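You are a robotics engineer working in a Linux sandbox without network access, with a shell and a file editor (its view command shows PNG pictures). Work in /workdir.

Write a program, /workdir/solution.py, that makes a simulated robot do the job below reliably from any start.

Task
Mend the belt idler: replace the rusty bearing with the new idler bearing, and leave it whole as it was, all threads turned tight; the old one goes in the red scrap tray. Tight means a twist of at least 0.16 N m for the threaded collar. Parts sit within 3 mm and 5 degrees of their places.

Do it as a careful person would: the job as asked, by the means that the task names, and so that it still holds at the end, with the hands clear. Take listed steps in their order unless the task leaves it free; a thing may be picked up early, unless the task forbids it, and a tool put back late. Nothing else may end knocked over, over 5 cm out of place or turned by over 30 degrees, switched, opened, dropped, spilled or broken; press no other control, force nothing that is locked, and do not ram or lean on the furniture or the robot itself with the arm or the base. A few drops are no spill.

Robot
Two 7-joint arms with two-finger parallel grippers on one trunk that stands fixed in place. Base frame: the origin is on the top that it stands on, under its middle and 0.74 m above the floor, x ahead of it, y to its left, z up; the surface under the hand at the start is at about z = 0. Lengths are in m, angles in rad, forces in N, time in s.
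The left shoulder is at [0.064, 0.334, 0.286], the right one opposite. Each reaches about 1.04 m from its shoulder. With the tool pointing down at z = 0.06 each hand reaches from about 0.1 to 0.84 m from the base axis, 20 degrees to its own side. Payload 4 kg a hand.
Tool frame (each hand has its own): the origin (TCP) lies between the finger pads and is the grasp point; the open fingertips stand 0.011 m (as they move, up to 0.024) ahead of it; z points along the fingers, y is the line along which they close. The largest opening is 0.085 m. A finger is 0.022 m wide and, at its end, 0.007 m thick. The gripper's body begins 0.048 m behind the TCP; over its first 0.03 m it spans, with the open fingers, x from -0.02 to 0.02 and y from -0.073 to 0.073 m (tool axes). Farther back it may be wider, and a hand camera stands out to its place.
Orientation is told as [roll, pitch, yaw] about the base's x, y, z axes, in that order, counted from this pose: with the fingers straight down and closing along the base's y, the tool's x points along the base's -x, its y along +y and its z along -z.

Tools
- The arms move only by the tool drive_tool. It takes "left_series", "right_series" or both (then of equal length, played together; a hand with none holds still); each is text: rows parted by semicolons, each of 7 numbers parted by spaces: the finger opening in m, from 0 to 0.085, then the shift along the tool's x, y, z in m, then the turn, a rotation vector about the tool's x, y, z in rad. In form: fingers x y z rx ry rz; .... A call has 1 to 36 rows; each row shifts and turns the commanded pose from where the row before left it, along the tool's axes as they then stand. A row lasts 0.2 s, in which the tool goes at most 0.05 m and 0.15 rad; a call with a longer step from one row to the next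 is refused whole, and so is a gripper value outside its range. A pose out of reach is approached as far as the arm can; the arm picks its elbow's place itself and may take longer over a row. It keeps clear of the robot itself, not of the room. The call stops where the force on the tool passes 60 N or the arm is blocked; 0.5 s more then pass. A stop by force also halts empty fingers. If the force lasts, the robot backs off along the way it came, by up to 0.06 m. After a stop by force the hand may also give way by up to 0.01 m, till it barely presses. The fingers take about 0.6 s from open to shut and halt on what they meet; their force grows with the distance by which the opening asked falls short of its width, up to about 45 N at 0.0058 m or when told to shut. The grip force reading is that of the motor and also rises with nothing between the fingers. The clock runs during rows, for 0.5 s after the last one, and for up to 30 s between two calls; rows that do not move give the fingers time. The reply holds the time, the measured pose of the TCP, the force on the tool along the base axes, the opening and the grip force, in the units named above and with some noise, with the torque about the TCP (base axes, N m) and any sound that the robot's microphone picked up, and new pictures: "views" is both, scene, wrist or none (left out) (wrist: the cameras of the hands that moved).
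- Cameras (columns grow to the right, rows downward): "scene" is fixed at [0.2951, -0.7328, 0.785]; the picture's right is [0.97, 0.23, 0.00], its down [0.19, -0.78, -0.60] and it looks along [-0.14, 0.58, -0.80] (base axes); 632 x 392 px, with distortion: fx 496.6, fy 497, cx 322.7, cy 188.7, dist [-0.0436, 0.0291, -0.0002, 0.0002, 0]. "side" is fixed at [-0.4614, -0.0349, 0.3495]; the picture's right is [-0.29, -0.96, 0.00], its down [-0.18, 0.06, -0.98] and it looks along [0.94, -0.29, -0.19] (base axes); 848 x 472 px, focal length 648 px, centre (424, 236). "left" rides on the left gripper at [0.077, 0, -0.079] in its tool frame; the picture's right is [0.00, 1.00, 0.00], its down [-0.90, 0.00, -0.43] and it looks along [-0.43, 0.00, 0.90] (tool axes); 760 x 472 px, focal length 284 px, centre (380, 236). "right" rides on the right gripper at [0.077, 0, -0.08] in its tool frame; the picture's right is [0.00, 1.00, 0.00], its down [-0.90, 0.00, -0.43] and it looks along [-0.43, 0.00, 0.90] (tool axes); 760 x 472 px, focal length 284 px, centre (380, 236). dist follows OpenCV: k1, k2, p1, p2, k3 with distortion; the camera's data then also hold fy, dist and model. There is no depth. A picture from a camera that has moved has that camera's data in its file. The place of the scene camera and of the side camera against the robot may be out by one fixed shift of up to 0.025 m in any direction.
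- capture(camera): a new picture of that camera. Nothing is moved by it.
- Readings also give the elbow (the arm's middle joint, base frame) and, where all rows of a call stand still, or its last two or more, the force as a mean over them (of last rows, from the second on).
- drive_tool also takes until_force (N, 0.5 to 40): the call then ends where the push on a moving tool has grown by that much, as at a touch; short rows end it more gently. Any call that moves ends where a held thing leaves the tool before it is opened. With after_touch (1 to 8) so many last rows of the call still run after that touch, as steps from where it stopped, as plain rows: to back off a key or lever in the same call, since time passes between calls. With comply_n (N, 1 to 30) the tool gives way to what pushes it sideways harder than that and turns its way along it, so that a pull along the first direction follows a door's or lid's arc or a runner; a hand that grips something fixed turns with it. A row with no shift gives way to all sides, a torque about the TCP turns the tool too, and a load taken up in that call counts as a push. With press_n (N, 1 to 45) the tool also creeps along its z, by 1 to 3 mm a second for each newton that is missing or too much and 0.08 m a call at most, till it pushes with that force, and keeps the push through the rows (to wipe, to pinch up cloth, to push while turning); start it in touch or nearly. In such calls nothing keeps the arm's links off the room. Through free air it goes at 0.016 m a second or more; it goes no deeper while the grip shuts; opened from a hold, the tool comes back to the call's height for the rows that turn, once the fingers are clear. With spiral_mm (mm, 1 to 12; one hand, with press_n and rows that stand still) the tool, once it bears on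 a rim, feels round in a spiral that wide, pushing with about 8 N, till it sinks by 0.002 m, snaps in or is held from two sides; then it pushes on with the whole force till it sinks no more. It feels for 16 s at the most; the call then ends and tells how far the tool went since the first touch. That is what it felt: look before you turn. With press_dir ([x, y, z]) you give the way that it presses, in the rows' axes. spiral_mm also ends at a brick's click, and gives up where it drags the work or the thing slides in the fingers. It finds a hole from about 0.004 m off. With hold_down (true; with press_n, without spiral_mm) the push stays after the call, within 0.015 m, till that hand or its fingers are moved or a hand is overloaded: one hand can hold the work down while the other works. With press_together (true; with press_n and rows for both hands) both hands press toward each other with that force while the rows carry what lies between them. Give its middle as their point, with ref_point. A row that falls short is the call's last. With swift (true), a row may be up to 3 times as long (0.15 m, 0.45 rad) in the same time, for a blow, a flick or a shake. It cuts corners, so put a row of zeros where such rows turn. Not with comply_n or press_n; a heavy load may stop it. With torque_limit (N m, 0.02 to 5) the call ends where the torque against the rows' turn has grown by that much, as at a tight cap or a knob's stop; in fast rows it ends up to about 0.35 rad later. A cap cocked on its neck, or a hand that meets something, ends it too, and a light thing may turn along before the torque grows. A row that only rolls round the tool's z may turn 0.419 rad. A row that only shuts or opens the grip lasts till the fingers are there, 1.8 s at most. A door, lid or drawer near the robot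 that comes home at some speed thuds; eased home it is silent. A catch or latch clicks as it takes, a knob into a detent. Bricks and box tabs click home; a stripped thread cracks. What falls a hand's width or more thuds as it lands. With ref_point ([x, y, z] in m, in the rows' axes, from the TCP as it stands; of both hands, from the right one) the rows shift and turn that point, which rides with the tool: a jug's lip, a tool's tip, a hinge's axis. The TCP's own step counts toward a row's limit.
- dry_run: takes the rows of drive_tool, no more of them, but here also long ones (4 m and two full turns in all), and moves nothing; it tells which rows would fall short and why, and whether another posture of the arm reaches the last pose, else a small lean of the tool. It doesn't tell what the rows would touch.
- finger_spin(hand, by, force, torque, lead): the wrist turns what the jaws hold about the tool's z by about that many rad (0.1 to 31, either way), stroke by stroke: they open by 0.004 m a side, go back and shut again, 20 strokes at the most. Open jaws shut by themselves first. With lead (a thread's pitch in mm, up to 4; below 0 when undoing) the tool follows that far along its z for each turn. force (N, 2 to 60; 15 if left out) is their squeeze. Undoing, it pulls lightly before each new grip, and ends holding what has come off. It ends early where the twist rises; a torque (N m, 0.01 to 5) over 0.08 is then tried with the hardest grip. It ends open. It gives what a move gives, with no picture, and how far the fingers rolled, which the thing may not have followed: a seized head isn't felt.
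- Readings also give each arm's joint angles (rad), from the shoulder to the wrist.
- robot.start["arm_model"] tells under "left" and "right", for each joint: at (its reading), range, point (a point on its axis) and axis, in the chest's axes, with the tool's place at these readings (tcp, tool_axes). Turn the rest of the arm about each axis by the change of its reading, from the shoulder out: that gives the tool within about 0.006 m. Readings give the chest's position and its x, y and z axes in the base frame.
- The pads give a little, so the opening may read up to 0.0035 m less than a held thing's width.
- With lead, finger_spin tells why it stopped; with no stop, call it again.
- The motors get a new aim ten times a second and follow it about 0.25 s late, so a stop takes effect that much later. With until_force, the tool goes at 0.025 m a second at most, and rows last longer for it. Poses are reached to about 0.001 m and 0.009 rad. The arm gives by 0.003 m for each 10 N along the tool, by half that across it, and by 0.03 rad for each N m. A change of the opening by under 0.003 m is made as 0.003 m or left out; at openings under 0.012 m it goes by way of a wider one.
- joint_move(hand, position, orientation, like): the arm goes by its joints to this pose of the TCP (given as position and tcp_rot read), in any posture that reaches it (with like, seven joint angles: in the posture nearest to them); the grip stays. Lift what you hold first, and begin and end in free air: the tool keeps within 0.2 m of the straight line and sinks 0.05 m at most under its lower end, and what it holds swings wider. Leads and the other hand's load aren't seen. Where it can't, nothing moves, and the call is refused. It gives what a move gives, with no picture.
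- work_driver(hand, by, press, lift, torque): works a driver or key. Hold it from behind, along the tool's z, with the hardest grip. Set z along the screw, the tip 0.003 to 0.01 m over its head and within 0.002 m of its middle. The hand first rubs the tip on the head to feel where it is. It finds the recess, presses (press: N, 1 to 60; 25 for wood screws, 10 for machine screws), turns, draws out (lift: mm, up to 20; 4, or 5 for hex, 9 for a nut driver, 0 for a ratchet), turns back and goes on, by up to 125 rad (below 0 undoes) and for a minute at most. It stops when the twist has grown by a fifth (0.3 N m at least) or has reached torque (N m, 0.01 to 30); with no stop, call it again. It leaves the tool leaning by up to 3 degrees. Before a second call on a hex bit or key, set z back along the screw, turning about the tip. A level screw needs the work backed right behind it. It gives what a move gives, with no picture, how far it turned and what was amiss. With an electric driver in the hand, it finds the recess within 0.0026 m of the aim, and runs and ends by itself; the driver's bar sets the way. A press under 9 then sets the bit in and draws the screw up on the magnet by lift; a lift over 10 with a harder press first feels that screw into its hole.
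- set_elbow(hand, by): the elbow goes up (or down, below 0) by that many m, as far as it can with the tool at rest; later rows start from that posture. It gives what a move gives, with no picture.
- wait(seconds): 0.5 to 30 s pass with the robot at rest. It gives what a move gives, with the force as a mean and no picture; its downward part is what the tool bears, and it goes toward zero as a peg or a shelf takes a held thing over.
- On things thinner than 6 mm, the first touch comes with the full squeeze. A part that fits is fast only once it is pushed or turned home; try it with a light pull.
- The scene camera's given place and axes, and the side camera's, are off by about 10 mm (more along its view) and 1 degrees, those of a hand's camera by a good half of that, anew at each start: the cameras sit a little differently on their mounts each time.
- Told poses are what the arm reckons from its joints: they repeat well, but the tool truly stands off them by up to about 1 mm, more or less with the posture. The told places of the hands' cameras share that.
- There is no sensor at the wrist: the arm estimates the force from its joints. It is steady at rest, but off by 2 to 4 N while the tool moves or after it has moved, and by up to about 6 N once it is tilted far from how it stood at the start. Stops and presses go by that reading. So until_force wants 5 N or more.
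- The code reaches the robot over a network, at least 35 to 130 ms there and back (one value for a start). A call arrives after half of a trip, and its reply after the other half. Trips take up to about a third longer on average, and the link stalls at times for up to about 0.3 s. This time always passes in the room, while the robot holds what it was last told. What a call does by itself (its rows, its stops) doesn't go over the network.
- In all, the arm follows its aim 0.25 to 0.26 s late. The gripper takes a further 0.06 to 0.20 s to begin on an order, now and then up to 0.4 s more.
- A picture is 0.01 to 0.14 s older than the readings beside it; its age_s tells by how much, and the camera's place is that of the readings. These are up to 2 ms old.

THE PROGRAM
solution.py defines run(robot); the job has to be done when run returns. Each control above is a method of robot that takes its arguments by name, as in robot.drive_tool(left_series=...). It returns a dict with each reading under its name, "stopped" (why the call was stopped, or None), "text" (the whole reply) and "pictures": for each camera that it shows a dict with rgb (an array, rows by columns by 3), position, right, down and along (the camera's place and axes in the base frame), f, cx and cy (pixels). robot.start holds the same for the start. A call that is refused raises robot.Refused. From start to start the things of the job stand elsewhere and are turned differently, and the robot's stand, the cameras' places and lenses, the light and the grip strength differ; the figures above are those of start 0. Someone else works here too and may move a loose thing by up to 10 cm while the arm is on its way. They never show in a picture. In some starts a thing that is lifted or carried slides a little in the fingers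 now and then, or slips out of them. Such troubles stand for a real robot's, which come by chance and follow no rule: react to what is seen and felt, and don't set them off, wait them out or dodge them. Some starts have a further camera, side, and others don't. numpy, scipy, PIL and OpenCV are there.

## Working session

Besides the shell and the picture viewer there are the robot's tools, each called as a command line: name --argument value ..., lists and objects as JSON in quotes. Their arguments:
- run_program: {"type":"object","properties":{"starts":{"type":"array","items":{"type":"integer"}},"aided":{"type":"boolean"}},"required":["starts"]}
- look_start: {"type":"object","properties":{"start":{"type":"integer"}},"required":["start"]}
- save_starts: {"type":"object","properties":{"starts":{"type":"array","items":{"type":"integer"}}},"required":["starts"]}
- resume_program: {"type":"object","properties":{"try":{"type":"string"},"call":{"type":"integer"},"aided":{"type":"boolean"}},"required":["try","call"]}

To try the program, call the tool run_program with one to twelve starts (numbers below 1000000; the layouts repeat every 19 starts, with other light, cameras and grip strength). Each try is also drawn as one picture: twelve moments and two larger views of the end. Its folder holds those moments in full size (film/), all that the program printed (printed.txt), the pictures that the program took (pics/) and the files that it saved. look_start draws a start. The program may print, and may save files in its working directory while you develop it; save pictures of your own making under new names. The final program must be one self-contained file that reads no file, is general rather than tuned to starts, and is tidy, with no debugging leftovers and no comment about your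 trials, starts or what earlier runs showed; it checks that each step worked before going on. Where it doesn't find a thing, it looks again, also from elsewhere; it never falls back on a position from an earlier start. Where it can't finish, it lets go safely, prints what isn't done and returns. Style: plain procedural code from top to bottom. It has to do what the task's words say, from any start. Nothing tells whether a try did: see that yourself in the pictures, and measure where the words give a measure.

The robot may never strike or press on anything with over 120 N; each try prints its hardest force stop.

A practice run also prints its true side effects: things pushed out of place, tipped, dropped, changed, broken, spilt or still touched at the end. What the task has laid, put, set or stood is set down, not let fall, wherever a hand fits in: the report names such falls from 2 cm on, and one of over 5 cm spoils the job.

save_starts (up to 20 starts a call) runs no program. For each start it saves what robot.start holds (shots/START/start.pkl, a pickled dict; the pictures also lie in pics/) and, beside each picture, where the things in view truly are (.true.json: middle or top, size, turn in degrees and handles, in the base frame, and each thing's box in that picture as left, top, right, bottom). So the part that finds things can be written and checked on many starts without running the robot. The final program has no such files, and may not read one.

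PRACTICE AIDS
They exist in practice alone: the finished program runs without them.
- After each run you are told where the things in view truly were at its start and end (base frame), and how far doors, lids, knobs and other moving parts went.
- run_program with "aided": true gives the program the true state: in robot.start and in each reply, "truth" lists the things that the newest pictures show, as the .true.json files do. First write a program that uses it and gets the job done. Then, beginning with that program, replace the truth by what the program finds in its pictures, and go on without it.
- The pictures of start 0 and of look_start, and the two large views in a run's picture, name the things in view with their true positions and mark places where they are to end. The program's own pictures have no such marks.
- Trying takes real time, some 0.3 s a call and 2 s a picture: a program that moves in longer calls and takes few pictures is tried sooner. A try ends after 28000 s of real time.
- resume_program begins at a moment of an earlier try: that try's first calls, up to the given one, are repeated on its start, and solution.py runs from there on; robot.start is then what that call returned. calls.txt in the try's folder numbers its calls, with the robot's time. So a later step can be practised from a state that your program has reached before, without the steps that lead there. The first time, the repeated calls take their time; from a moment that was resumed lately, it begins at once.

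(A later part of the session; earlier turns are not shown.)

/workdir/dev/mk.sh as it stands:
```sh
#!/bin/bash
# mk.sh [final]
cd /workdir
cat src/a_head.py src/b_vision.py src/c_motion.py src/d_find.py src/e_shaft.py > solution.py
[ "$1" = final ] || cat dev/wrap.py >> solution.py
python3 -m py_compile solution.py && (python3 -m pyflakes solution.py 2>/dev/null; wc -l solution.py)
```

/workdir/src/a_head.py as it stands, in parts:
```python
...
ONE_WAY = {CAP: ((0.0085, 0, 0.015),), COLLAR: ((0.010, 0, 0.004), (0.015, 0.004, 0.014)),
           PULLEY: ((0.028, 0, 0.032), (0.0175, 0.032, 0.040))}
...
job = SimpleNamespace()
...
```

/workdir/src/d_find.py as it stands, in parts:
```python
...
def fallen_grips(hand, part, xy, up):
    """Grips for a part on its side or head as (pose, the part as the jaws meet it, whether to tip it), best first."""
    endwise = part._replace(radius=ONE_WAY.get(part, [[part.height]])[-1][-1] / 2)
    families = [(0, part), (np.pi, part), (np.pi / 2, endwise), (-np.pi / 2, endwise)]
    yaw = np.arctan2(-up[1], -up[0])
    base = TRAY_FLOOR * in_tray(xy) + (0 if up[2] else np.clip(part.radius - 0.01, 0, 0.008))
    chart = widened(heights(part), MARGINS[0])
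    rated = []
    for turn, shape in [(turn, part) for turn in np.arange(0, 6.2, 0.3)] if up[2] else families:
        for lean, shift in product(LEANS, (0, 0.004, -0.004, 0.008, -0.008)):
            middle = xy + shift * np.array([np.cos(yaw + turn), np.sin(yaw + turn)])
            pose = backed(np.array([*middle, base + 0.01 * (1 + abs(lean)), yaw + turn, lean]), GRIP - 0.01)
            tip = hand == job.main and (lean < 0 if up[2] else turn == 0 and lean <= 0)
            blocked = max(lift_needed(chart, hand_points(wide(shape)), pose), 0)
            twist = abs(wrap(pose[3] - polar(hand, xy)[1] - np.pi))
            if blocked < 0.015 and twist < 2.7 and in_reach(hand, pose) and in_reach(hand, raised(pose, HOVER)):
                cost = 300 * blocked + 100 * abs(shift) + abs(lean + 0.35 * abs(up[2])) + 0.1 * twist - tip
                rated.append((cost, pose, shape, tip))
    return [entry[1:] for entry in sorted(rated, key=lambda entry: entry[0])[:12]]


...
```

```bash
cd /workdir; cat src/e_shaft.py; cat dev/wrap.py
```

```text
# ---------------------------------------------------------------- parts on the shaft

def over_shaft(part, opening=None, load=None):
    """Bring the main hand above the shaft; False if its load was lost on the way."""
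    use(job.main)
    goals = stances(job.main, part, job.axis, part.seat, 0.0, SHAFT)
    depth = CARRY - part.seat - GRIP
    job.stance = travel(job.main, [raised(pose, depth) for pose in goals], depth, load, opening)
    if job.stance is None and (load is None or holds(job.main, load)):
        raise Stuck('the shaft is out of reach')
    return job.stance is not None


def on_axis(z):
    return raised(job.stance, z - CARRY)


def probe(part):
    """Feel for the part on the shaft with the fingertips; returns the height of its underside, or None."""
    over_shaft(part, {CAP: 0.0, PULLEY: 0.042}.get(part, 0.018))
    feel(job.main, on_axis(part.seat + part.height + TIP - 0.008))
    base = here(job.main)[2] - TIP - part.height
    if base > part.seat - 0.005:
        return base
    rise_to(job.main, CARRY)
    return None


def grip(part, base):
    """From the probing touch, go round the part and shut the fingers on it."""
    drive(job.main, push(-0.003))
    set_jaws(job.main, wide(part))
    feel(job.main, on_axis(base + GRIP))
    set_jaws(job.main, 0)


def release(part):
    set_jaws(job.main, wide(part))
    rise_to(job.main, CARRY)


def ease_to(part, base):
    """Shift the gripped part along the shaft while twisting it to and fro, which eases a tight fit."""
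    hand = job.main
    for _ in range(8):
        left = np.clip(here(hand)[2] - GRIP - base, -0.01, 0.01)
        if abs(left) < 0.001 or not holds(hand, part):
            return
        if drive(hand, [[0, 0, left / 12, 0, 0, 0.4 * way] for way in [-1] * 3 + [1] * 6 + [-1] * 3]):
            return


def regrip_collar(z, turn):
    """Open, roll the wrist to that turn and grip the collar again."""
    hand = job.main
    set_jaws(hand, wide(COLLAR))
    job.stance = facing(hand, job.axis, CARRY, turn)
    drive(hand, roll((here(hand)[3] - job.stance[3] + turn) % (2 * np.pi) - turn, 0.4))
    drive(hand, rows_along(hand, [on_axis(z)]))
    set_jaws(hand, 0)


def unscrew():
    """Undo the gripped collar stroke by stroke until it follows a light pull."""
    hand = job.main
    for _ in range(16):
        regrip_collar(here(hand)[2], np.pi - STROKE / 2)
        before = here(hand)[2]
        drive(hand, roll(-STROKE, 0.4, LEAD) + push(-0.006, 0.003))
        if here(hand)[2] > before + 0.0045:
            return
    raise Stuck('the collar does not come undone')


def screw_on(angle, step, **options):
    """Turn the collar down its thread by one stroke and let go; True if it bore the twist that is asked."""
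    hand = job.main
    regrip_collar(max(here(hand)[2], job.seat[COLLAR] + GRIP + 0.001), np.pi + angle / 2)
    stopped = drive(hand, push(0.001) + roll(angle, step, LEAD), **options)
    borne = reading(hand, 'wrist_torque')[2]
    set_jaws(hand, wide(COLLAR))
    return bool(stopped) or borne - reading(hand, 'wrist_torque')[2] > TIGHT


def tighten():
    """Run the collar down until it stops, and prove it with a slow stroke on which the pads slip."""
    return any(screw_on(STROKE, 0.4, torque_limit=0.35) and screw_on(0.6, 0.04) for _ in range(14))


def remove(part):
    """Take the topmost part off the shaft and set it down."""
    hand, last_held = job.main, job.axis
    for _ in range(TRIES):
        base = probe(part)
        if base is None and part not in job.seat:
            raise Stuck(f'the {part.name} is not on the shaft')
        if base is None:
            return search(part, last_held)
        job.seat.setdefault(part, base)
        grip(part, base)
        if part is COLLAR:
            unscrew()
        elif part is not CAP:
            ease_to(part, min(base + 0.015, 0.09) if part is PULLEY else 0.09)
        if holds(hand, part):
            rise_to(hand, CARRY, 0.004)
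        if holds(hand, part) and here(hand)[2] > CARRY - 0.015 and park(hand, part):
            return
        last_held = here(hand)[:2]
        release(part)
    raise Stuck(f'the {part.name} does not come off')


def insert(part):
    """Lower the held part onto the shaft as far as it goes easily."""
    hand = job.main
    feel(hand, on_axis(part.seat + GRIP - 0.008))
    entered = {NEW: 0.086, UPPER: 0.086, COLLAR: 0.106, CAP: 0.109}.get(part, 0.07)
    if here(hand)[2] - GRIP > entered and holds(hand, part):
        drive(hand, push(0) * 3, press_n=12, spiral_mm=4)
        feel(hand, on_axis(part.seat + GRIP - 0.008))
    if part is NEW:
        ease_to(part, job.seat[part])


def mount(part):
    """Put a part on the shaft and make sure that it sits as low as it did before."""
    hand, last_held = job.main, job.axis
    for _ in range(TRIES):
        if part in job.at:
            fetch(part)
            if over_shaft(part, load=part):
                insert(part)
            last_held = here(hand)[:2]
            release(part)
        base = probe(part)
        if base is None:
            search(part, last_held)
            continue
        tight = True
        if part is COLLAR:
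            grip(part, base)
            tight = tighten()
            release(part)
            base = probe(part)
        elif part is CAP or base > job.seat[part] + 0.0007:
            drive(hand, push(0) * 12, press_n=42)
            drive(hand, push(-0.025, 0.005))
            base = probe(part)
        rise_to(hand, CARRY)
        if base is not None and abs(base - job.seat[part]) > 0.0012:
            remove(part)
            search(part, job.at[part])
        elif base is not None and tight:
            return
    raise Stuck(f'the {part.name} does not go home')


# ---------------------------------------------------------------- the job

def begin(robot):
    job.robot, job.reply = robot, robot.start
    job.jaws = {hand: min(float(reading(hand, 'opening')), 0.085) for hand in SIDE}
    job.mount, job.at, job.seat = {}, {}, {}
    job.axis, job.active = np.zeros(2), None
    job.free = np.zeros((len(LEVELS), *GRID.shape[:2]), bool)
    job.bench = job.free[:1].copy()
    job.views = deque((make_view(camera, picture) for camera, picture in robot.start['pictures'].items()
                       if camera != 'side'), 16)
    for view in job.views:
        carve(view)


def find_work():
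    """Find the idler's shaft, choose the hand that works on it, and find the tray and the new bearing."""
    job.axis = survey()
    job.main = min(SIDE, key=lambda hand: abs(polar(hand, job.axis)[0] - 0.47))
    use(job.main)
    axis = calibrate(job.main, CAP, job.axis, CAP.seat)
    if axis is None:
        raise Stuck('the idler cannot be seen well enough')
    job.axis = axis
    for thing in (TRAY, NEW):
        sightings = (locate(view, thing, job.axis, 0.45) for view in reversed(job.views))
        seen = next((at for at in sightings if at is not None), None)
        job.at[thing] = find(thing, job.axis)[0] if seen is None else seen
    make_way(other(job.active))


def let_go():
    """Set down whatever is held, open the fingers and lift the hands clear."""
    for hand in SIDE:
        if job.jaws[hand] == 0 and reading(hand, 'opening') > 0.005:
            feel(hand, raised(here(hand), GRIP - 0.003 - here(hand)[2]))
            set_jaws(hand, min(reading(hand, 'opening') + 0.016, 0.085))
        rise_to(hand, 0.25)


def run(robot):
    begin(robot)
    undone = ['taking off the rusty bearing', 'building up the idler', 'scrapping the rusty bearing']
    try:
        find_work()
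        for part in STACK:
            remove(part)
        undone.pop(0)

        job.seat[NEW], job.seat[UPPER] = job.seat[RUSTY], job.seat[COLLAR] - UPPER.height
        for part in (NEW, SPACER, PULLEY, UPPER, COLLAR, CAP):
            mount(part)
        undone.pop(0)

        scrap()
    except (Stuck, robot.Refused) as trouble:
        print(f'Stopped: {trouble}. Not done: {", ".join(undone)}.')
    let_go()


# ================= dev wrapper
import time as _time, pickle as _pickle, traceback as _tb
_T0 = _time.time()
_depth = [0]
_truth = {}
_saved = []
def _log(*a):
    with open('log.txt', 'a') as f: print('  ' * _depth[0] + ' '.join(str(v) for v in a), file=f)
def _fmt(v):
    if isinstance(v, Thing): return v.name.split()[0 if 'bearing' in v.name else -1]
    if isinstance(v, SimpleNamespace): return 'view'
    if isinstance(v, np.ndarray): return '[' + ' '.join('%.4f' % x for x in v.ravel()[:6]) + ']'
    if isinstance(v, (list, tuple)): return '(' + ','.join(_fmt(x) for x in v[:3]) + (',..%d' % len(v) if len(v) > 3 else '') + ')'
    if isinstance(v, float): return '%.4f' % v
    return str(v)[:40]
def _note(r):
    if 'truth' in r:
        _truth['all'] = r['truth']
def _tr():
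    return ' '.join('%s(%s|%s)' % (t['name'].split()[0 if 'bearing' in t['name'] else -1][:3], ' '.join('%.0f' % (1000 * c) for c in t['centre']), t.get('tilt')) for t in _truth.get('all', []) if 'centre' in t and t['name'] != 'leaflet')
class _Robot:
    def __init__(s, r): s.r = r; s.start = r.start; s.Refused = r.Refused; s.n = 0
    def __getattr__(s, name):
        f = getattr(s.r, name)
        def g(**kw):
            r = f(**kw); s.n += 1
            _note(r)
            if name == 'dry_run':
                if 'fall short' in r['text']: _log('#%d dry:' % s.n, r['text'][:130].replace('\n', ' '))
            elif name == 'capture':
                p = dict(r['pictures'][kw['camera']]); p['rgb'] = cv2.imencode('.jpg', p['rgb'], [cv2.IMWRITE_JPEG_QUALITY, 98, cv2.IMWRITE_JPEG_SAMPLING_FACTOR, cv2.IMWRITE_JPEG_SAMPLING_FACTOR_444])[1]
                _saved.append(dict(p, hand=kw['camera'], truth=r.get('truth'), mount=dict(job.mount), at={k.name: v for k, v in job.at.items()}, axis=job.axis, n=s.n, held=None if kw['camera'] not in SIDE else job.reply[kw['camera'] + '_opening'] * (job.jaws[kw['camera']] == 0)))
                _log('#%d pic %d' % (s.n, len(_saved) - 1), _tr())
            else:
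                h = kw.get('hand') or ('left' if 'left_series' in kw else 'right')
                ex = [l for l in r['text'].split('\n') if l.startswith(('heard', 'felt', 'spiral'))]
                opt = {k: v for k, v in kw.items() if 'series' not in k}
                _log('#%d %s t%.0f' % (s.n, h[0], r['clock']), ' '.join('%.1f' % (1000 * v) for v in r[h + '_position']), 'y%.2f l%.2f' % (r[h + '_tcp_rot'][2], r[h + '_tcp_rot'][1]), 'w%.1f' % (np.pi - SIDE[h] * r[h + '_joint angles'][6]), 'F', ' '.join('%.0f' % v for v in r[h + '_wrist_force']), 'T%.2f' % r[h + '_wrist_torque'][2], 'o%.1f/%.0f' % (1000 * r[h + '_opening'], r[h + '_gripper_force']), opt or '', (r['stopped'] or '').split('): ')[-1][:(300 if 'spiral_mm' in kw else 50)], ex or '', (r['text'][-300:].replace('\n', ' ') if 'spiral_mm' in kw else ''))
            return r
        return g
def _trace(name):
    f = globals()[name]
    def g(*a, **k):
        _log('>', name, *[_fmt(v) for v in a], *['%s=%s' % (n, _fmt(v)) for n, v in k.items()]); _depth[0] += 1
        try: r = f(*a, **k)
        finally: _depth[0] -= 1
        _log('<', name, _fmt(r), _tr() if name in ('take', 'put', 'probe', 'insert', 'tighten', 'over_shaft', 'mount') else '')
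        return r
    globals()[name] = g
for _n in 'survey calibrate search hover pick take put park fetch scrap over_shaft probe unscrew tighten remove insert mount make_way let_go find pose_of turn_over'.split():
    if _n in globals(): _trace(_n)
_run = run
def run(robot):
    try:
        _run(_Robot(robot))
    except Exception:
        _log(_tb.format_exc()); print(_tb.format_exc()[-600:])
    _log('real', _time.time() - _T0, 'clock', job.reply['clock'])
    _pickle.dump(_saved, open('views.pkl', 'wb'))
```

```bash
cd /workdir; python3 - <<'E'
import re
p='src/d_find.py'; s=open(p).read()
old="""            tip = hand == job.main and (lean < 0 if up[2] else turn == 0 and lean <= 0)
"""
new="""            tip = hand == job.main and (lean < 0 if up[2] else shape is part and lean <= 0)
            helps = tip and bool(up[2] or turn == 0 or part not in ONE_WAY)
"""
assert old in s
s=s.replace(old,new).replace("+ 0.1 * twist - tip","+ 0.1 * twist - helps")
open(p,'w').write(s)
E
dev/mk.sh; cat dev/ov.py; ls; ls runs 2>/dev/null | tail -5
```

```text
1142 solution.py
import sys,re,glob,os
# overview of runs: only the steps in which something out of the ordinary happened (-a: all)
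args=[a for a in sys.argv[1:] if a!='-a']; ALL='-a' in sys.argv
runs=[os.path.basename(p) for a in args for p in sorted(glob.glob('/workdir/runs/%s*'%a))]
PLAIN=r'^(CALIBRATE:\w+|REMOVE:\w+ p=\S+( "pop")? put|SCRAP:( app\(\w \S+\))+ put|MOUNT:\w+( app\(\w \S+\))? p=\S+( T=\S+ p=\S+| press "snap" p=\S+)?)$'
for run in runs:
    L=open('/workdir/runs/%s/log.txt'%run).read().split('\n')
    steps=[[0,[]]];t=n=0;dry=0;end='';T=[]
    for l in L:
        s=l.strip(); out=steps[-1][1]
        m=re.match(r'#(\d+) [lr] t(\d+)',s)
        if m: n,t=m.groups()
        if ' dry:' in s: dry+=1; continue
        w=s.split()
        if s.startswith('> '):
            if w[1] in('remove','mount','scrap','search','calibrate','turn_over'):
                if l[0]=='>': steps.append([n,[]]); out=steps[-1][1]
                out.append(w[1].upper()+':'+' '.join(w[2:3]))
            if w[1]=='hover' and len(w)==7: out.append('app(%s %s)'%(w[2][0],w[6][:4]))
        elif s.startswith('< '):
            if dry and w[1] in('put','hover','over_shaft','make_way','search','calibrate','survey'): out.append('dry*%d'%dry); dry=0
            if w[1]=='probe': out.append('p='+(w[2] if w[2]=='None' else '%.1f'%(1000*float(w[2]))))
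            if w[1]=='put': out.append('put' if w[2]=='True' else 'put-')
            if w[1]=='tighten': out.append('T='+w[2]); T.append(w[2])
            if w[1]=='pick' and w[2]=='False': out.append('MISS')
        elif m:
            if 'left the tool' in s: out.append('SLIP#'+n)
            elif 'passed its limit' in s: out.append('FORCE#'+n)
            elif 'spiral' in s: out.append('SPIRAL#'+n)
            elif 'press_n' in s: out.append('press')
            elif 'block' in s or 'short' in s: out.append('BLOCK#'+n)
            h=re.findall(r'heard: ([^\']*)',s)
            if h: out.append('"%s"'%','.join(h))
        elif s.startswith(('Trace','File')) or 'Error' in s: end+='\n  '+s[:100]
    print(run,'t%s'%t,'T',*T,end)
    for n,o in steps:
        o=' '.join(o)
        if o and (ALL or not re.match(PLAIN,o)): print('   #%s %s'%(n,o[:420]))
__pycache__
dev
pics
runs
shots
solution.py
src
start0
view
025_start50
025_start52
025_start55
025_start57
025_start58
```

View /workdir/start0/pics/000_scene.png

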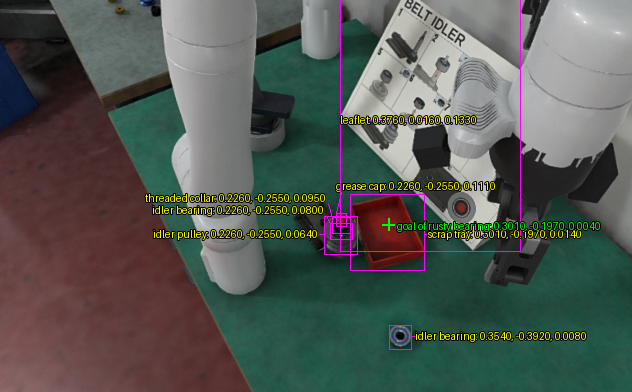

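run_program --starts '[5,51,11,4,14,3,18,15]' --aided true

```text
start 5: the program ran to its end; ended at 1129 s after 1213 calls; force stops 0; side effects: none; picture: runs/026_start5/film.png
truly, at the start (base frame, m): idler bearing middle [0.188, -0.327, 0.008], turned 77.0 degrees; idler pulley middle [0.226, -0.255, 0.064], turned -45.0 degrees; idler bearing middle [0.226, -0.255, 0.08], turned -45.0 degrees; threaded collar middle [0.226, -0.255, 0.095], turned -45.0 degrees; grease cap middle [0.226, -0.255, 0.111], turned -45.0 degrees; rusty bearing middle [0.226, -0.255, 0.048], turned -45.0 degrees; red scrap tray top [0.389, -0.488, 0.004], turned -45.0 degrees; leaflet middle [0.349, -0.082, 0.133], turned -32.0 degrees; scrap tray middle [0.389, -0.488, 0.014], turned -45.0 degrees
truly, at the end (base frame, m): idler bearing middle [0.227, -0.255, 0.048], turned 115.0 degrees; idler pulley middle [0.226, -0.255, 0.064], turned -42.0 degrees; idler bearing middle [0.226, -0.255, 0.08], turned -36.0 degrees; threaded collar middle [0.226, -0.255, 0.095], turned 161.0 degrees; grease cap middle [0.226, -0.255, 0.111], turned -44.0 degrees; rusty bearing middle [0.397, -0.492, 0.012], turned -68.0 degrees; red scrap tray top [0.389, -0.488, 0.004], turned -45.0 degrees; scrap tray middle [0.389, -0.488, 0.014], turned -45.0 degrees; leaflet middle [0.349, -0.082, 0.133], turned -32.0 degrees

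start 51: the program ran to its end; ended at 1653 s after 1474 calls; force stops 11, the hardest at 77 N; side effects: none; picture: runs/026_start51/film.png
truly, at the start (base frame, m): idler bearing middle [0.212, 0.03, 0.008], turned 80.0 degrees; idler pulley middle [0.18, 0.06, 0.064], turned -90.0 degrees; idler bearing middle [0.18, 0.06, 0.08], turned -90.0 degrees; threaded collar middle [0.18, 0.06, 0.095], turned -90.0 degrees; grease cap middle [0.18, 0.06, 0.111], turned -90.0 degrees; rusty bearing middle [0.18, 0.06, 0.048], turned -90.0 degrees; red scrap tray top [0.305, -0.131, 0.004], turned 100.0 degrees; leaflet middle [0.494, 0.049, 0.133], turned -92.0 degrees; scrap tray middle [0.305, -0.131, 0.014], turned 100.0 degrees
truly, at the end (base frame, m): idler bearing middle [0.18, 0.06, 0.048], turned -72.0 degrees; idler pulley middle [0.18, 0.06, 0.064], turned -96.0 degrees; idler bearing middle [0.18, 0.06, 0.08], turned -87.0 degrees; threaded collar middle [0.18, 0.06, 0.095], turned -163.0 degrees; grease cap middle [0.073, -0.014, 0.008], turned -142.0 degrees; rusty bearing middle [0.303, -0.117, 0.012], turned -102.0 degrees; red scrap tray top [0.305, -0.131, 0.004], turned 100.0 degrees; leaflet middle [0.508, 0.045, 0.133], turned -88.0 degrees; scrap tray middle [0.305, -0.131, 0.014], turned 100.0 degrees
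Stopped: the grease cap is not to be found. Not done: building up the idler, scrapping the rusty bearing.

start 11: the program ran to its end; ended at 692 s after 422 calls; force stops 0; side effects: none; picture: runs/026_start11/film.png
truly, at the start (base frame, m): idler bearing middle [0.306, -0.261, 0.008], turned 138.0 degrees; idler pulley middle [0.226, -0.255, 0.064], turned -45.0 degrees; idler bearing middle [0.226, -0.255, 0.08], turned -45.0 degrees; threaded collar middle [0.226, -0.255, 0.095], turned -45.0 degrees; grease cap middle [0.226, -0.255, 0.111], turned -45.0 degrees; red scrap tray top [0.365, -0.424, 0.004], turned 24.0 degrees; leaflet middle [0.397, -0.033, 0.133], turned -55.0 degrees; scrap tray middle [0.365, -0.424, 0.014], turned 24.0 degrees
truly, at the end (base frame, m): idler bearing middle [0.227, -0.255, 0.048], turned -169.0 degrees; idler pulley middle [0.226, -0.255, 0.064], turned -44.0 degrees; idler bearing middle [0.226, -0.255, 0.08], turned -22.0 degrees; threaded collar middle [0.226, -0.255, 0.095], turned -110.0 degrees; grease cap middle [0.226, -0.255, 0.111], turned -43.0 degrees; rusty bearing middle [0.358, -0.418, 0.012], turned -150.0 degrees; red scrap tray top [0.365, -0.424, 0.004], turned 24.0 degrees; scrap tray middle [0.365, -0.424, 0.014], turned 24.0 degrees; leaflet middle [0.397, -0.033, 0.133], turned -55.0 degrees

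start 4: the program ran to its end; ended at 763 s after 497 calls; force stops 0; side effects: none; picture: runs/026_start4/film.png
truly, at the start (base frame, m): idler bearing middle [0.39, -0.238, 0.008], turned -131.0 degrees; idler pulley middle [0.226, -0.255, 0.064], turned -45.0 degrees; idler bearing middle [0.226, -0.255, 0.08], turned -45.0 degrees; threaded collar middle [0.226, -0.255, 0.095], turned -45.0 degrees; grease cap middle [0.226, -0.255, 0.111], turned -45.0 degrees; red scrap tray top [0.389, -0.488, 0.004], turned -45.0 degrees; scrap tray middle [0.389, -0.488, 0.014], turned -45.0 degrees; leaflet middle [0.511, -0.129, 0.133], turned -39.0 degrees
truly, at the end (base frame, m): idler bearing middle [0.226, -0.255, 0.048], turned -110.0 degrees; idler pulley middle [0.226, -0.255, 0.064], turned -40.0 degrees; idler bearing middle [0.226, -0.255, 0.08], turned -59.0 degrees; threaded collar middle [0.226, -0.255, 0.095], turned -110.0 degrees; grease cap middle [0.226, -0.255, 0.111], turned -44.0 degrees; rusty bearing middle [0.391, -0.489, 0.012], turned 68.0 degrees; red scrap tray top [0.389, -0.488, 0.004], turned -45.0 degrees; scrap tray middle [0.389, -0.488, 0.014], turned -45.0 degrees; leaflet middle [0.511, -0.129, 0.133], turned -39.0 degrees

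start 14: the program ran to its end; ended at 712 s after 459 calls; force stops 0; side effects: none; picture: runs/026_start14/film.png
truly, at the start (base frame, m): idler bearing middle [0.326, -0.195, 0.008], turned -5.0 degrees; idler pulley middle [0.226, -0.255, 0.064], turned -45.0 degrees; idler bearing middle [0.226, -0.255, 0.08], turned -45.0 degrees; threaded collar middle [0.226, -0.255, 0.095], turned -45.0 degrees; grease cap middle [0.226, -0.255, 0.111], turned -45.0 degrees; red scrap tray top [0.389, -0.488, 0.004], turned -45.0 degrees; leaflet middle [0.436, -0.07, 0.133], turned -51.0 degrees; scrap tray middle [0.389, -0.488, 0.014], turned -45.0 degrees
truly, at the end (base frame, m): idler bearing middle [0.226, -0.255, 0.048], turned 34.0 degrees; idler pulley middle [0.226, -0.254, 0.064], turned -41.0 degrees; idler bearing middle [0.226, -0.255, 0.08], turned -8.0 degrees; threaded collar middle [0.226, -0.255, 0.095], turned -109.0 degrees; grease cap middle [0.226, -0.255, 0.111], turned -44.0 degrees; rusty bearing middle [0.394, -0.492, 0.012], turned 77.0 degrees; red scrap tray top [0.389, -0.488, 0.004], turned -45.0 degrees; scrap tray middle [0.389, -0.488, 0.014], turned -45.0 degrees; leaflet middle [0.436, -0.07, 0.133], turned -51.0 degrees

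start 3: the program ran to its end; ended at 710 s after 438 calls; force stops 0; side effects: none; picture: runs/026_start3/film.png
truly, at the start (base frame, m): idler bearing middle [0.108, 0.06, 0.008], turned 18.0 degrees; idler pulley middle [0.18, 0.16, 0.064], turned -90.0 degrees; idler bearing middle [0.18, 0.16, 0.08], turned -90.0 degrees; threaded collar middle [0.18, 0.16, 0.095], turned -90.0 degrees; grease cap middle [0.18, 0.16, 0.111], turned -90.0 degrees; red scrap tray top [0.13, -0.12, 0.004], turned -90.0 degrees; leaflet middle [0.509, 0.075, 0.133], turned -92.0 degrees; scrap tray middle [0.13, -0.12, 0.014], turned -90.0 degrees
truly, at the end (base frame, m): idler bearing middle [0.18, 0.16, 0.048], turned 18.0 degrees; idler pulley middle [0.18, 0.16, 0.064], turned -91.0 degrees; idler bearing middle [0.18, 0.16, 0.08], turned -43.0 degrees; threaded collar middle [0.18, 0.16, 0.095], turned -158.0 degrees; grease cap middle [0.18, 0.16, 0.111], turned -90.0 degrees; rusty bearing middle [0.135, -0.121, 0.012], turned 18.0 degrees; red scrap tray top [0.13, -0.12, 0.004], turned -90.0 degrees; scrap tray middle [0.13, -0.12, 0.014], turned -90.0 degrees; leaflet middle [0.509, 0.075, 0.133], turned -92.0 degrees

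start 18: the program ran to its end; ended at 673 s after 429 calls; force stops 0; side effects: none; picture: runs/026_start18/film.png
truly, at the start (base frame, m): idler bearing middle [0.12, -0.051, 0.008], turned 42.0 degrees; idler pulley middle [0.07, -0.11, 0.064], turned 90.0 degrees; idler bearing middle [0.07, -0.11, 0.08], turned 90.0 degrees; threaded collar middle [0.07, -0.11, 0.095], turned 90.0 degrees; grease cap middle [0.07, -0.11, 0.111], turned 90.0 degrees; red scrap tray top [0.12, 0.17, 0.004], turned 90.0 degrees
truly, at the end (base frame, m): idler bearing middle [0.07, -0.11, 0.048], turned -7.0 degrees; idler pulley middle [0.07, -0.11, 0.064], turned 91.0 degrees; idler bearing middle [0.07, -0.11, 0.08], turned 89.0 degrees; threaded collar middle [0.07, -0.11, 0.095], turned 8.0 degrees; grease cap middle [0.07, -0.11, 0.111], turned 89.0 degrees; rusty bearing middle [0.12, 0.172, 0.012], turned -20.0 degrees; red scrap tray top [0.12, 0.17, 0.004], turned 90.0 degrees; scrap tray middle [0.12, 0.17, 0.014], turned 90.0 degrees

start 15: the program ran to its end; ended at 685 s after 441 calls; force stops 0; side effects: none; picture: runs/026_start15/film.png
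truly, at the start (base frame, m): idler bearing middle [0.195, -0.196, 0.008], turned -148.0 degrees; idler pulley middle [0.156, -0.184, 0.064], turned -45.0 degrees; idler bearing middle [0.156, -0.184, 0.08], turned -45.0 degrees; threaded collar middle [0.156, -0.184, 0.095], turned -45.0 degrees; grease cap middle [0.156, -0.184, 0.111], turned -45.0 degrees; rusty bearing middle [0.156, -0.184, 0.048], turned -45.0 degrees; red scrap tray top [0.318, -0.417, 0.004], turned -45.0 degrees; scrap tray middle [0.318, -0.417, 0.014], turned -45.0 degrees; leaflet middle [0.366, -0.04, 0.133], turned -25.0 degrees
truly, at the end (base frame, m): idler bearing middle [0.156, -0.184, 0.048], turned -138.0 degrees; idler pulley middle [0.156, -0.184, 0.064], turned -46.0 degrees; idler bearing middle [0.156, -0.184, 0.08], turned -62.0 degrees; threaded collar middle [0.156, -0.184, 0.095], turned -112.0 degrees; grease cap middle [0.156, -0.184, 0.111], turned -45.0 degrees; rusty bearing middle [0.308, -0.406, 0.012], turned 155.0 degrees; red scrap tray top [0.318, -0.417, 0.004], turned -45.0 degrees; scrap tray middle [0.318, -0.417, 0.014], turned -45.0 degrees; leaflet middle [0.366, -0.04, 0.133], turned -25.0 degrees
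```

```bash
cd /workdir; python3 dev/ov.py 026
```

```text
026_start11 t692 T True 
   #169 REMOVE:rusty p=39.4 put- put- put- put- put- put- put- put
   #268 MOUNT:collar app(l 0.00) SPIRAL#282 p=93.7 T=True p=87.5
   #384 SCRAP: SEARCH:rusty app(l 0.35) put SEARCH:rusty
026_start14 t712 T True 
   #170 REMOVE:rusty p=39.8 put- put- put
   #392 SCRAP: SEARCH:rusty CALIBRATE:right app(r 0.00) put SEARCH:rusty
026_start15 t685 T True 
   #171 REMOVE:rusty p=39.6 put- put- put
   #195 MOUNT:new app(l 0.35) put app(l 0.00) p=39.5
   #237 MOUNT:spacer app(l 0.00) app(l 0.00) p=55.7
   #404 SCRAP: SEARCH:rusty app(l 0.35) put SEARCH:rusty
026_start18 t673 T True 
   #171 REMOVE:rusty p=40.1 put- put- put
   #196 MOUNT:new app(l 0.00) SEARCH:new app(l 0.00) p=40.2
   #394 SCRAP: SEARCH:rusty app(l 0.35) put SEARCH:rusty
026_start3 t710 T True 
   #171 REMOVE:rusty p=39.4 put- put- put
   #195 MOUNT:new app(r 0.00) p=40.3 press p=39.6
   #403 SCRAP: SEARCH:rusty app(r 0.20) put SEARCH:rusty
026_start4 t763 T True 
   #172 REMOVE:rusty p=39.8 put- put- put
   #196 MOUNT:new app(l 0.00) p=40.7 press SLIP#223 p=39.8
   #381 MOUNT:cap app(l 0.00) SPIRAL#395 p=103.9 press "snap" p=102.6
   #411 SCRAP: SEARCH:rusty CALIBRATE:right app(r 0.00) SLIP#456 put- SEARCH:rusty app(r 0.00) put SEARCH:rusty
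026_start5 t1129 T True 
   #170 REMOVE:rusty p=40.2 put- put- dry*15 put
   #210 MOUNT:new app(l 0.00) dry*35 app(l 0.20) dry*10 app(l -0.2) dry*15 app(l 0.35) dry*5 app(l -0.3) dry*5 CALIBRATE:right app(l 0.50) dry*44 put app(l 0.00) SLIP#455 dry*28 dry*28 p=None SEARCH:new dry*2 app(l 0.00) dry*28 p=40.5
   #601 MOUNT:collar app(l 0.00) SLIP#611 p=None SEARCH:collar app(l 0.00) p=94.6 T=True p=88.5
   #770 SCRAP: SEARCH:rusty dry*2 CALIBRATE:right dry*7 app(r 0.00) dry*51 put- dry*51 put- dry*51 put- dry*10 put- dry*51 put- put SEARCH:rusty dry*12 app(r 0.00) dry*50 app(r 0.20) dry*1 SLIP#1167 dry*17 put- SEARCH:rusty app(r 0.20) put SEARCH:rusty
026_start51 t1653 T True 
   #198 MOUNT:new app(r 0.35) put app(r 0.00) p=39.7
   #375 MOUNT:cap app(r 0.00) SEARCH:cap TURN_OVER:cap MISS FORCE#774 FORCE#777 BLOCK#784 BLOCK#786 BLOCK#789 BLOCK#791 FORCE#794 BLOCK#826 BLOCK#829 BLOCK#831 BLOCK#834 FORCE#836 FORCE#839 BLOCK#841 BLOCK#844 FORCE#846 BLOCK#849 BLOCK#851 BLOCK#854 BLOCK#893 BLOCK#896 FORCE#903 BLOCK#910 BLOCK#912 BLOCK#915 FORCE#971 FORCE#974 BLOCK#977 BLOCK#983 BLOCK#985 BLOCK#988 BLOCK#990 BLOCK#993 BLOCK#995 BLOCK#998 dry*194 BLOCK#1206
```

```bash
cd /workdir; grep -n "> mount cap" runs/026_start51/log.txt; awk '/> mount cap/{f=1} f' runs/026_start51/log.txt | grep -v "^ *#[0-9]* [lr] t" | cut -c1-220 | head -70; grep -n "put cap\|park" runs/026_start51/log.txt | head -4
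```

```text
503:> mount cap
> mount cap
  > fetch cap
    > take cap
      > hover right cap [0.1400 -0.0200] 0.0000
      < hover [0.1400 -0.0200 0.0262 3.5749 0.0000] 
      #379 pic 22 idl(180 60 48|0) pul(180 60 64|0) idl(180 60 80|0) col(180 60 95|0) cap(73 -14 8|0) rus(303 -117 12|0) tra(305 -131 14|0)
      > search cap [0.1400 -0.0200]
        > find cap [0.1400 -0.0200]
          #383 pic 23 idl(180 60 48|0) pul(180 60 64|0) idl(180 60 80|0) col(180 60 95|0) cap(73 -14 8|0) rus(303 -117 12|0) tra(305 -131 14|0)
          #387 pic 24 idl(180 60 48|0) pul(180 60 64|0) idl(180 60 80|0) col(180 60 95|0) cap(73 -14 8|0) rus(303 -117 12|0) tra(305 -131 14|0)
          #391 pic 25 idl(180 60 48|0) pul(180 60 64|0) idl(180 60 80|0) col(180 60 95|0) cap(73 -14 8|0) rus(303 -117 12|0) tra(305 -131 14|0)
          #392 dry: right hand would fall short: row 3, 4, 5, 6, 7, 8, 9 (row 3: the arm would meet the robot's body; short by 0.0 m and 0.157 rad; an
          #394 dry: right hand would fall short: row 3, 4, 5, 6, 7, 8, 9 (row 3: the arm would meet the robot's body; short by 0.0 m and 0.157 rad; an
          #398 pic 26 idl(180 60 48|0) pul(180 60 64|0) idl(180 60 80|0) col(180 60 95|0) cap(73 -14 8|0) rus(303 -117 12|0) tra(305 -131 14|0)
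          #399 dry: right hand would fall short: row 3, 4, 5, 6, 7, 8, 9 (row 3: the arm would meet the robot's body; short by 0.0 m and 0.122 rad; an
          #401 dry: right hand would fall short: row 3, 4, 5, 6, 7, 8, 9 (row 3: the arm would meet the robot's body; short by 0.0 m and 0.122 rad; an
          #406 pic 27 idl(180 60 48|0) pul(180 60 64|0) idl(180 60 80|0) col(180 60 95|0) cap(73 -14 8|0) rus(303 -117 12|0) tra(305 -131 14|0)
          > pose_of cap (view,view,view,..4) [0.0720 -0.0150]
          < pose_of ([0.0735 -0.0155],[0.0000 0.0000 1.0000],0.09814705) 
          #410 pic 28 idl(180 60 48|0) pul(180 60 64|0) idl(180 60 80|0) col(180 60 95|0) cap(73 -14 8|0) rus(303 -117 12|0) tra(305 -131 14|0)
          #414 pic 29 idl(180 60 48|0) pul(180 60 64|0) idl(180 60 80|0) col(180 60 95|0) cap(73 -14 8|0) rus(303 -117 12|0) tra(305 -131 14|0)
          #415 dry: right hand would fall short: row 7, 8, 9, 10, 11, 12, 13 (row 7: the arm would meet the robot's body; short by 0.006 m and 0.07 ra
          #417 dry: right hand would fall short: row 7, 8, 9, 10, 11, 12, 13 (row 7: the arm would meet the robot's body; short by 0.006 m and 0.07 ra
          #418 dry: right hand would fall short: row 10, 11, 12, 13 (row 10: the arm would meet the robot's body; short by 0.033 m and 0.262 rad; no c
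          #419 dry: right hand would fall short: row 9, 10, 11, 12, 13 (row 9: the arm would meet the robot's body; short by 0.026 m and 0.227 rad; no
          #420 dry: right hand would fall short: row 10, 11, 12, 13 (row 10: the arm would meet the robot's body; short by 0.017 m and 0.07 rad; no cl
          #421 dry: right hand would fall short: row 6, 7, 8, 9, 10, 11, 12, 13, 14, 15 (row 6: the arm would meet the robot's body; short by 0.002 m 
          #423 dry: right hand would fall short: row 6, 7, 8, 9, 10, 11, 12, 13, 14, 15 (row 6: the arm would meet the robot's body; short by 0.002 m 
          #424 dry: right hand would fall short: row 10, 11, 12, 13, 14, 15 (row 10: the arm would meet the robot's body; short by 0.003 m and 0.052 r
          #425 dry: right hand would fall short: row 9, 10, 11, 12, 13, 14, 15 (row 9: the arm would meet the robot's body; short by 0.009 m and 0.14 
          #426 dry: right hand would fall short: row 12, 13, 14, 15 (row 12: the arm would meet the robot's body; short by 0.049 m and 0.349 rad; no c
          #427 dry: right hand would fall short: row 3, 4, 5, 6 (row 3: the arm would meet the robot's body; short by 0.021 m and 0.07 rad; no clear p
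          #429 dry: right hand would fall short: row 3, 4, 5, 6 (row 3: the arm would meet the robot's body; short by 0.021 m and 0.07 rad; no clear p
          #430 dry: right hand would fall short: row 6, 7, 8, 9 (row 6: the arm would meet the robot's body; short by 0.007 m and 0.017 rad; no clear 
          #431 dry: right hand would fall short: row 5, 6, 7, 8, 9 (row 5: the arm would meet the robot's body; short by 0.017 m and 0.035 rad; no cle
          #432 dry: right hand would fall short: row 10, 11, 12 (row 10: the arm would meet the robot's body; short by 0.074 m and 0.07 rad; no clear 
          #436 pic 30 idl(180 60 48|0) pul(180 60 64|0) idl(180 60 80|0) col(180 60 95|0) cap(73 -14 8|0) rus(303 -117 12|0) tra(305 -131 14|0)
          #440 pic 31 idl(180 60 48|0) pul(180 60 64|0) idl(180 60 80|0) col(180 60 95|0) cap(73 -14 8|0) rus(303 -117 12|0) tra(305 -131 14|0)
          #444 pic 32 idl(180 60 48|0) pul(180 60 64|0) idl(180 60 80|0) col(180 60 95|0) cap(73 -14 8|0) rus(303 -117 12|0) tra(305 -131 14|0)
          #448 pic 33 idl(180 60 48|0) pul(180 60 64|0) idl(180 60 80|0) col(180 60 95|0) cap(73 -14 8|0) rus(303 -117 12|0) tra(305 -131 14|0)
          #453 pic 34 idl(180 60 48|0) pul(180 60 64|0) idl(180 60 80|0) col(180 60 95|0) cap(73 -14 8|0) rus(303 -117 12|0) tra(305 -131 14|0)
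          #457 pic 35 idl(180 60 48|0) pul(180 60 64|0) idl(180 60 80|0) col(180 60 95|0) cap(73 -14 8|0) rus(303 -117 12|0) tra(305 -131 14|0)
          #461 pic 36 idl(180 60 48|0) pul(180 60 64|0) idl(180 60 80|0) col(180 60 95|0) cap(73 -14 8|0) rus(303 -117 12|0) tra(305 -131 14|0)
          #465 pic 37 idl(180 60 48|0) pul(180 60 64|0) idl(180 60 80|0) col(180 60 95|0) cap(73 -14 8|0) rus(303 -117 12|0) tra(305 -131 14|0)
          #469 pic 38 idl(180 60 48|0) pul(180 60 64|0) idl(180 60 80|0) col(180 60 95|0) cap(73 -14 8|0) rus(303 -117 12|0) tra(305 -131 14|0)
          #470 dry: right hand would fall short: row 9, 10, 11, 12, 13, 14, 15, 16, 17 (row 9: the arm would meet the robot's body; short by 0.017 m a
          #472 dry: right hand would fall short: row 9, 10, 11, 12, 13, 14, 15, 16, 17 (row 9: the arm would meet the robot's body; short by 0.017 m a
          #476 pic 39 idl(180 60 48|0) pul(180 60 64|0) idl(180 60 80|0) col(180 60 95|0) cap(73 -14 8|0) rus(303 -117 12|0)
          #480 pic 40 idl(180 60 48|0) pul(180 60 64|0) idl(180 60 80|0) col(180 60 95|0) cap(73 -14 8|0) rus(303 -117 12|0)
          #484 pic 41 idl(180 60 48|0) pul(180 60 64|0) idl(180 60 80|0) col(180 60 95|0) cap(73 -14 8|0) rus(303 -117 12|0)
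          #485 dry: right hand would fall short: row 3, 4, 5, 6, 7, 8, 9 (row 3: the arm would meet the robot's body; short by 0.037 m and 0.175 rad; 
          #487 dry: right hand would fall short: row 3, 4, 5, 6, 7, 8, 9 (row 3: the arm would meet the robot's body; short by 0.037 m and 0.175 rad; 
          #488 dry: right hand would fall short: row 5, 6, 7, 8, 9, 10, 11 (row 5: the arm would meet the robot's body; short by 0.027 m and 0.157 rad
          #489 dry: right hand would fall short: row 5 (row 5: the arm would meet the robot's body; short by 0.051 m and 0.175 rad; another posture of
          #490 dry: right hand would fall short: row 9, 10, 11, 12, 13, 14 (row 9: the arm would meet the robot's body; short by 0.053 m and 0.122 rad
          #491 dry: right hand would fall short: row 6, 7, 8, 9, 10, 11, 12, 13, 14, 15, 16, 17 (row 6: the arm would meet the robot's body; short by 
          #493 dry: right hand would fall short: row 6, 7, 8, 9, 10, 11, 12, 13, 14, 15, 16, 17 (row 6: the arm would meet the robot's body; short by 
          #494 dry: right hand would fall short: row 7, 8, 9, 10, 11, 12, 13, 14, 15, 16, 17 (row 7: the arm would meet the robot's body; short by 0.0
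          #495 dry: right hand would fall short: row 7 (row 7: the arm would meet the robot's body; short by 0.033 m and 0.244 rad; another posture of
          #496 dry: right hand would fall short: row 11, 12, 13, 14, 15, 16, 17 (row 11: the arm would meet the robot's body; short by 0.05 m and 0.26
          #497 dry: right hand would fall short: row 3, 4, 5, 6, 7, 8 (row 3: the arm would meet the robot's body; short by 0.041 m and 0.07 rad; anot
          #499 dry: right hand would fall short: row 3, 4, 5, 6, 7, 8 (row 3: the arm would meet the robot's body; short by 0.041 m and 0.07 rad; anot
          #500 dry: right hand would fall short: row 6, 7, 8, 9, 10, 11 (row 6: the arm would meet the robot's body; short by 0.026 m and 0.035 rad; a
          #501 dry: right hand would fall short: row 5 (row 5: the arm would meet the robot's body; short by 0.033 m and 0.052 rad; another posture of
          #502 dry: right hand would fall short: row 9, 10, 11, 12, 13, 14 (row 9: the arm would meet the robot's body; short by 0.045 m and 0.052 rad
          #503 dry: right hand would fall short: row 3, 4, 5, 6, 7, 8, 9, 10 (row 3: the arm would meet the robot's body; short by 0.047 m and 0.0 rad
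          #505 dry: right hand would fall short: row 3, 4, 5, 6, 7, 8, 9, 10 (row 3: the arm would meet the robot's body; short by 0.047 m and 0.0 rad
          #509 pic 42 idl(180 60 48|0) pul(180 60 64|0) idl(180 60 80|0) col(180 60 95|0) cap(73 -14 8|0) rus(303 -117 12|0) tra(305 -131 14|0)
          #513 pic 43 idl(180 60 48|0) pul(180 60 64|0) idl(180 60 80|0) col(180 60 95|0) cap(73 -14 8|0) rus(303 -117 12|0) tra(305 -131 14|0)
          #518 pic 44 idl(180 60 48|0) pul(180 60 64|0) idl(180 60 80|0) col(180 60 95|0) cap(73 -14 8|0) rus(303 -117 12|0) tra(305 -131 14|0)
64:  > park right cap
76:  < park True 
134:  > park right collar
147:  < park True 
```

```bash
cd /workdir; cat dev/vw.py dev/lg.py dev/mp.py dev/t7.py
```

```text
# vw.py run i j k ... -> view/vw.png montage of saved views
import sys,pickle,cv2,numpy as np
V=pickle.load(open('/workdir/runs/%s/views.pkl'%sys.argv[1],'rb'))
ims=[]
for i in sys.argv[2:]:
    im=cv2.imdecode(V[int(i)]['rgb'],1)[:,:,::-1].copy()
    im=cv2.resize(im,(760,472))
    cv2.putText(im,'%s %s n%d'%(i,V[int(i)]['hand'],V[int(i)]['n']),(5,20),0,0.6,(255,255,255),2)
    ims.append(im)
if len(ims)>1:
    while len(ims)%2: ims.append(ims[0]*0)
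    ims=[np.hstack(ims[k:k+2]) for k in range(0,len(ims),2)]
cv2.imwrite('/workdir/view/vw.png',np.vstack(ims))
import sys,re
# lg.py run [from-pattern] [n] [width]
L=open('/workdir/runs/%s/log.txt'%sys.argv[1]).read().split('\n')
i=0
if len(sys.argv)>2 and sys.argv[2]!='-': i=next(k for k,l in enumerate(L) if re.search(sys.argv[2],l))
n=int(sys.argv[3]) if len(sys.argv)>3 else 60
w=int(sys.argv[4]) if len(sys.argv)>4 else 150
for l in L[i:i+n]:
    l=l.replace("{'until_force': 8}",'uf').replace('the force on the tool changed by as much as was as','STOP').replace('   ',' ')
    if ' pic ' in l or '< over_shaft' in l: l=l[:24]
    print(l[:w])
# rebuild the map of a run up to view k
import sys,pickle,cv2,numpy as np
src=''.join(open('/workdir/src/%s.py'%n).read() for n in 'a_head b_vision c_motion d_find e_shaft'.split())
exec(src)
ALL={t.name:t for t in (CAP,COLLAR,UPPER,PULLEY,SPACER,RUSTY,NEW,TRAY)}
def load(run,k):
    V=pickle.load(open('/workdir/runs/%s/views.pkl'%run,'rb'))
    job.mount=V[k]['mount']; job.axis=V[k]['axis']; job.at={ALL[n]:v for n,v in V[k]['at'].items()}
    job.free=np.zeros((len(LEVELS),*GRID.shape[:2]),bool); job.bench=job.free[:1].copy()
    job.views=[]
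    for p in V[:k+1]:
        p=dict(p,rgb=cv2.imdecode(p['rgb'],1)); v=make_view(p['hand'],p); carve(v); job.views.append(v)
    job.main=min(SIDE, key=lambda hand: abs(polar(hand, job.axis)[0] - 0.47))
    return V
def draw(extra=()):
    top=heights(); bench=job.bench[0]
    im=cv2.applyColorMap((np.clip(top/0.28,0,1)**.5*255).astype(np.uint8),cv2.COLORMAP_JET).copy()
    im[top==0]=(90,90,90); im[(top==0)&bench]=(255,255,255)
    im=cv2.resize(im,None,fx=3,fy=3,interpolation=cv2.INTER_NEAREST)
    px=lambda xy: tuple(int(v) for v in (np.round((xy[:2]-GRID[0,0])/CELL*3)+1)[::-1])
    for h in SIDE:
        for r in (0.27,0.69): cv2.circle(im,px(SHOULDER[h]),int(r/CELL*3),(255,0,255) if h=='left' else (0,160,0),1)
    for xy,c in extra: cv2.circle(im,px(xy),4,c,-1)
    return im[::-1,::-1][60:690,200:1100].copy()
if __name__=='__main__':
    load(sys.argv[1],int(sys.argv[2]))
    P=[p for p in free_places(RUSTY,True) if bench_stances(job.main,RUSTY,p,0.0)]
    print(np.round(P,3).tolist())
    cv2.imwrite('/workdir/view/map.png',draw([(p,(0,0,0)) for p in P]))
import sys; sys.path.insert(0,'/workdir/dev')
from mp import *
run,k,part,xy=sys.argv[1],int(sys.argv[2]),ALL[sys.argv[3]],np.array([float(sys.argv[4]),float(sys.argv[5])])
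load(run,k)
plane=square(0.09,0.0006)+xy
A=[];B=[]
for v in job.views[-4:]:
    A.append(np.stack([sample(v,v.rgb[...,c],at_height(plane,FALLEN)) for c in (2,1,0)],-1)); B.append((127+127*evidence(v,part,plane))[...,None].repeat(3,2))
top=lookup(heights(),plane); A.append(np.clip(top*2500,0,255)[...,None].repeat(3,2)); B.append(255.*lookup(job.bench[0],plane)[...,None].repeat(3,2))
cv2.imwrite('/workdir/view/lie.png',np.vstack([np.hstack([a[::-1,::-1] for a in A]),np.hstack([b[::-1,::-1] for b in B])]).astype(np.uint8))
```

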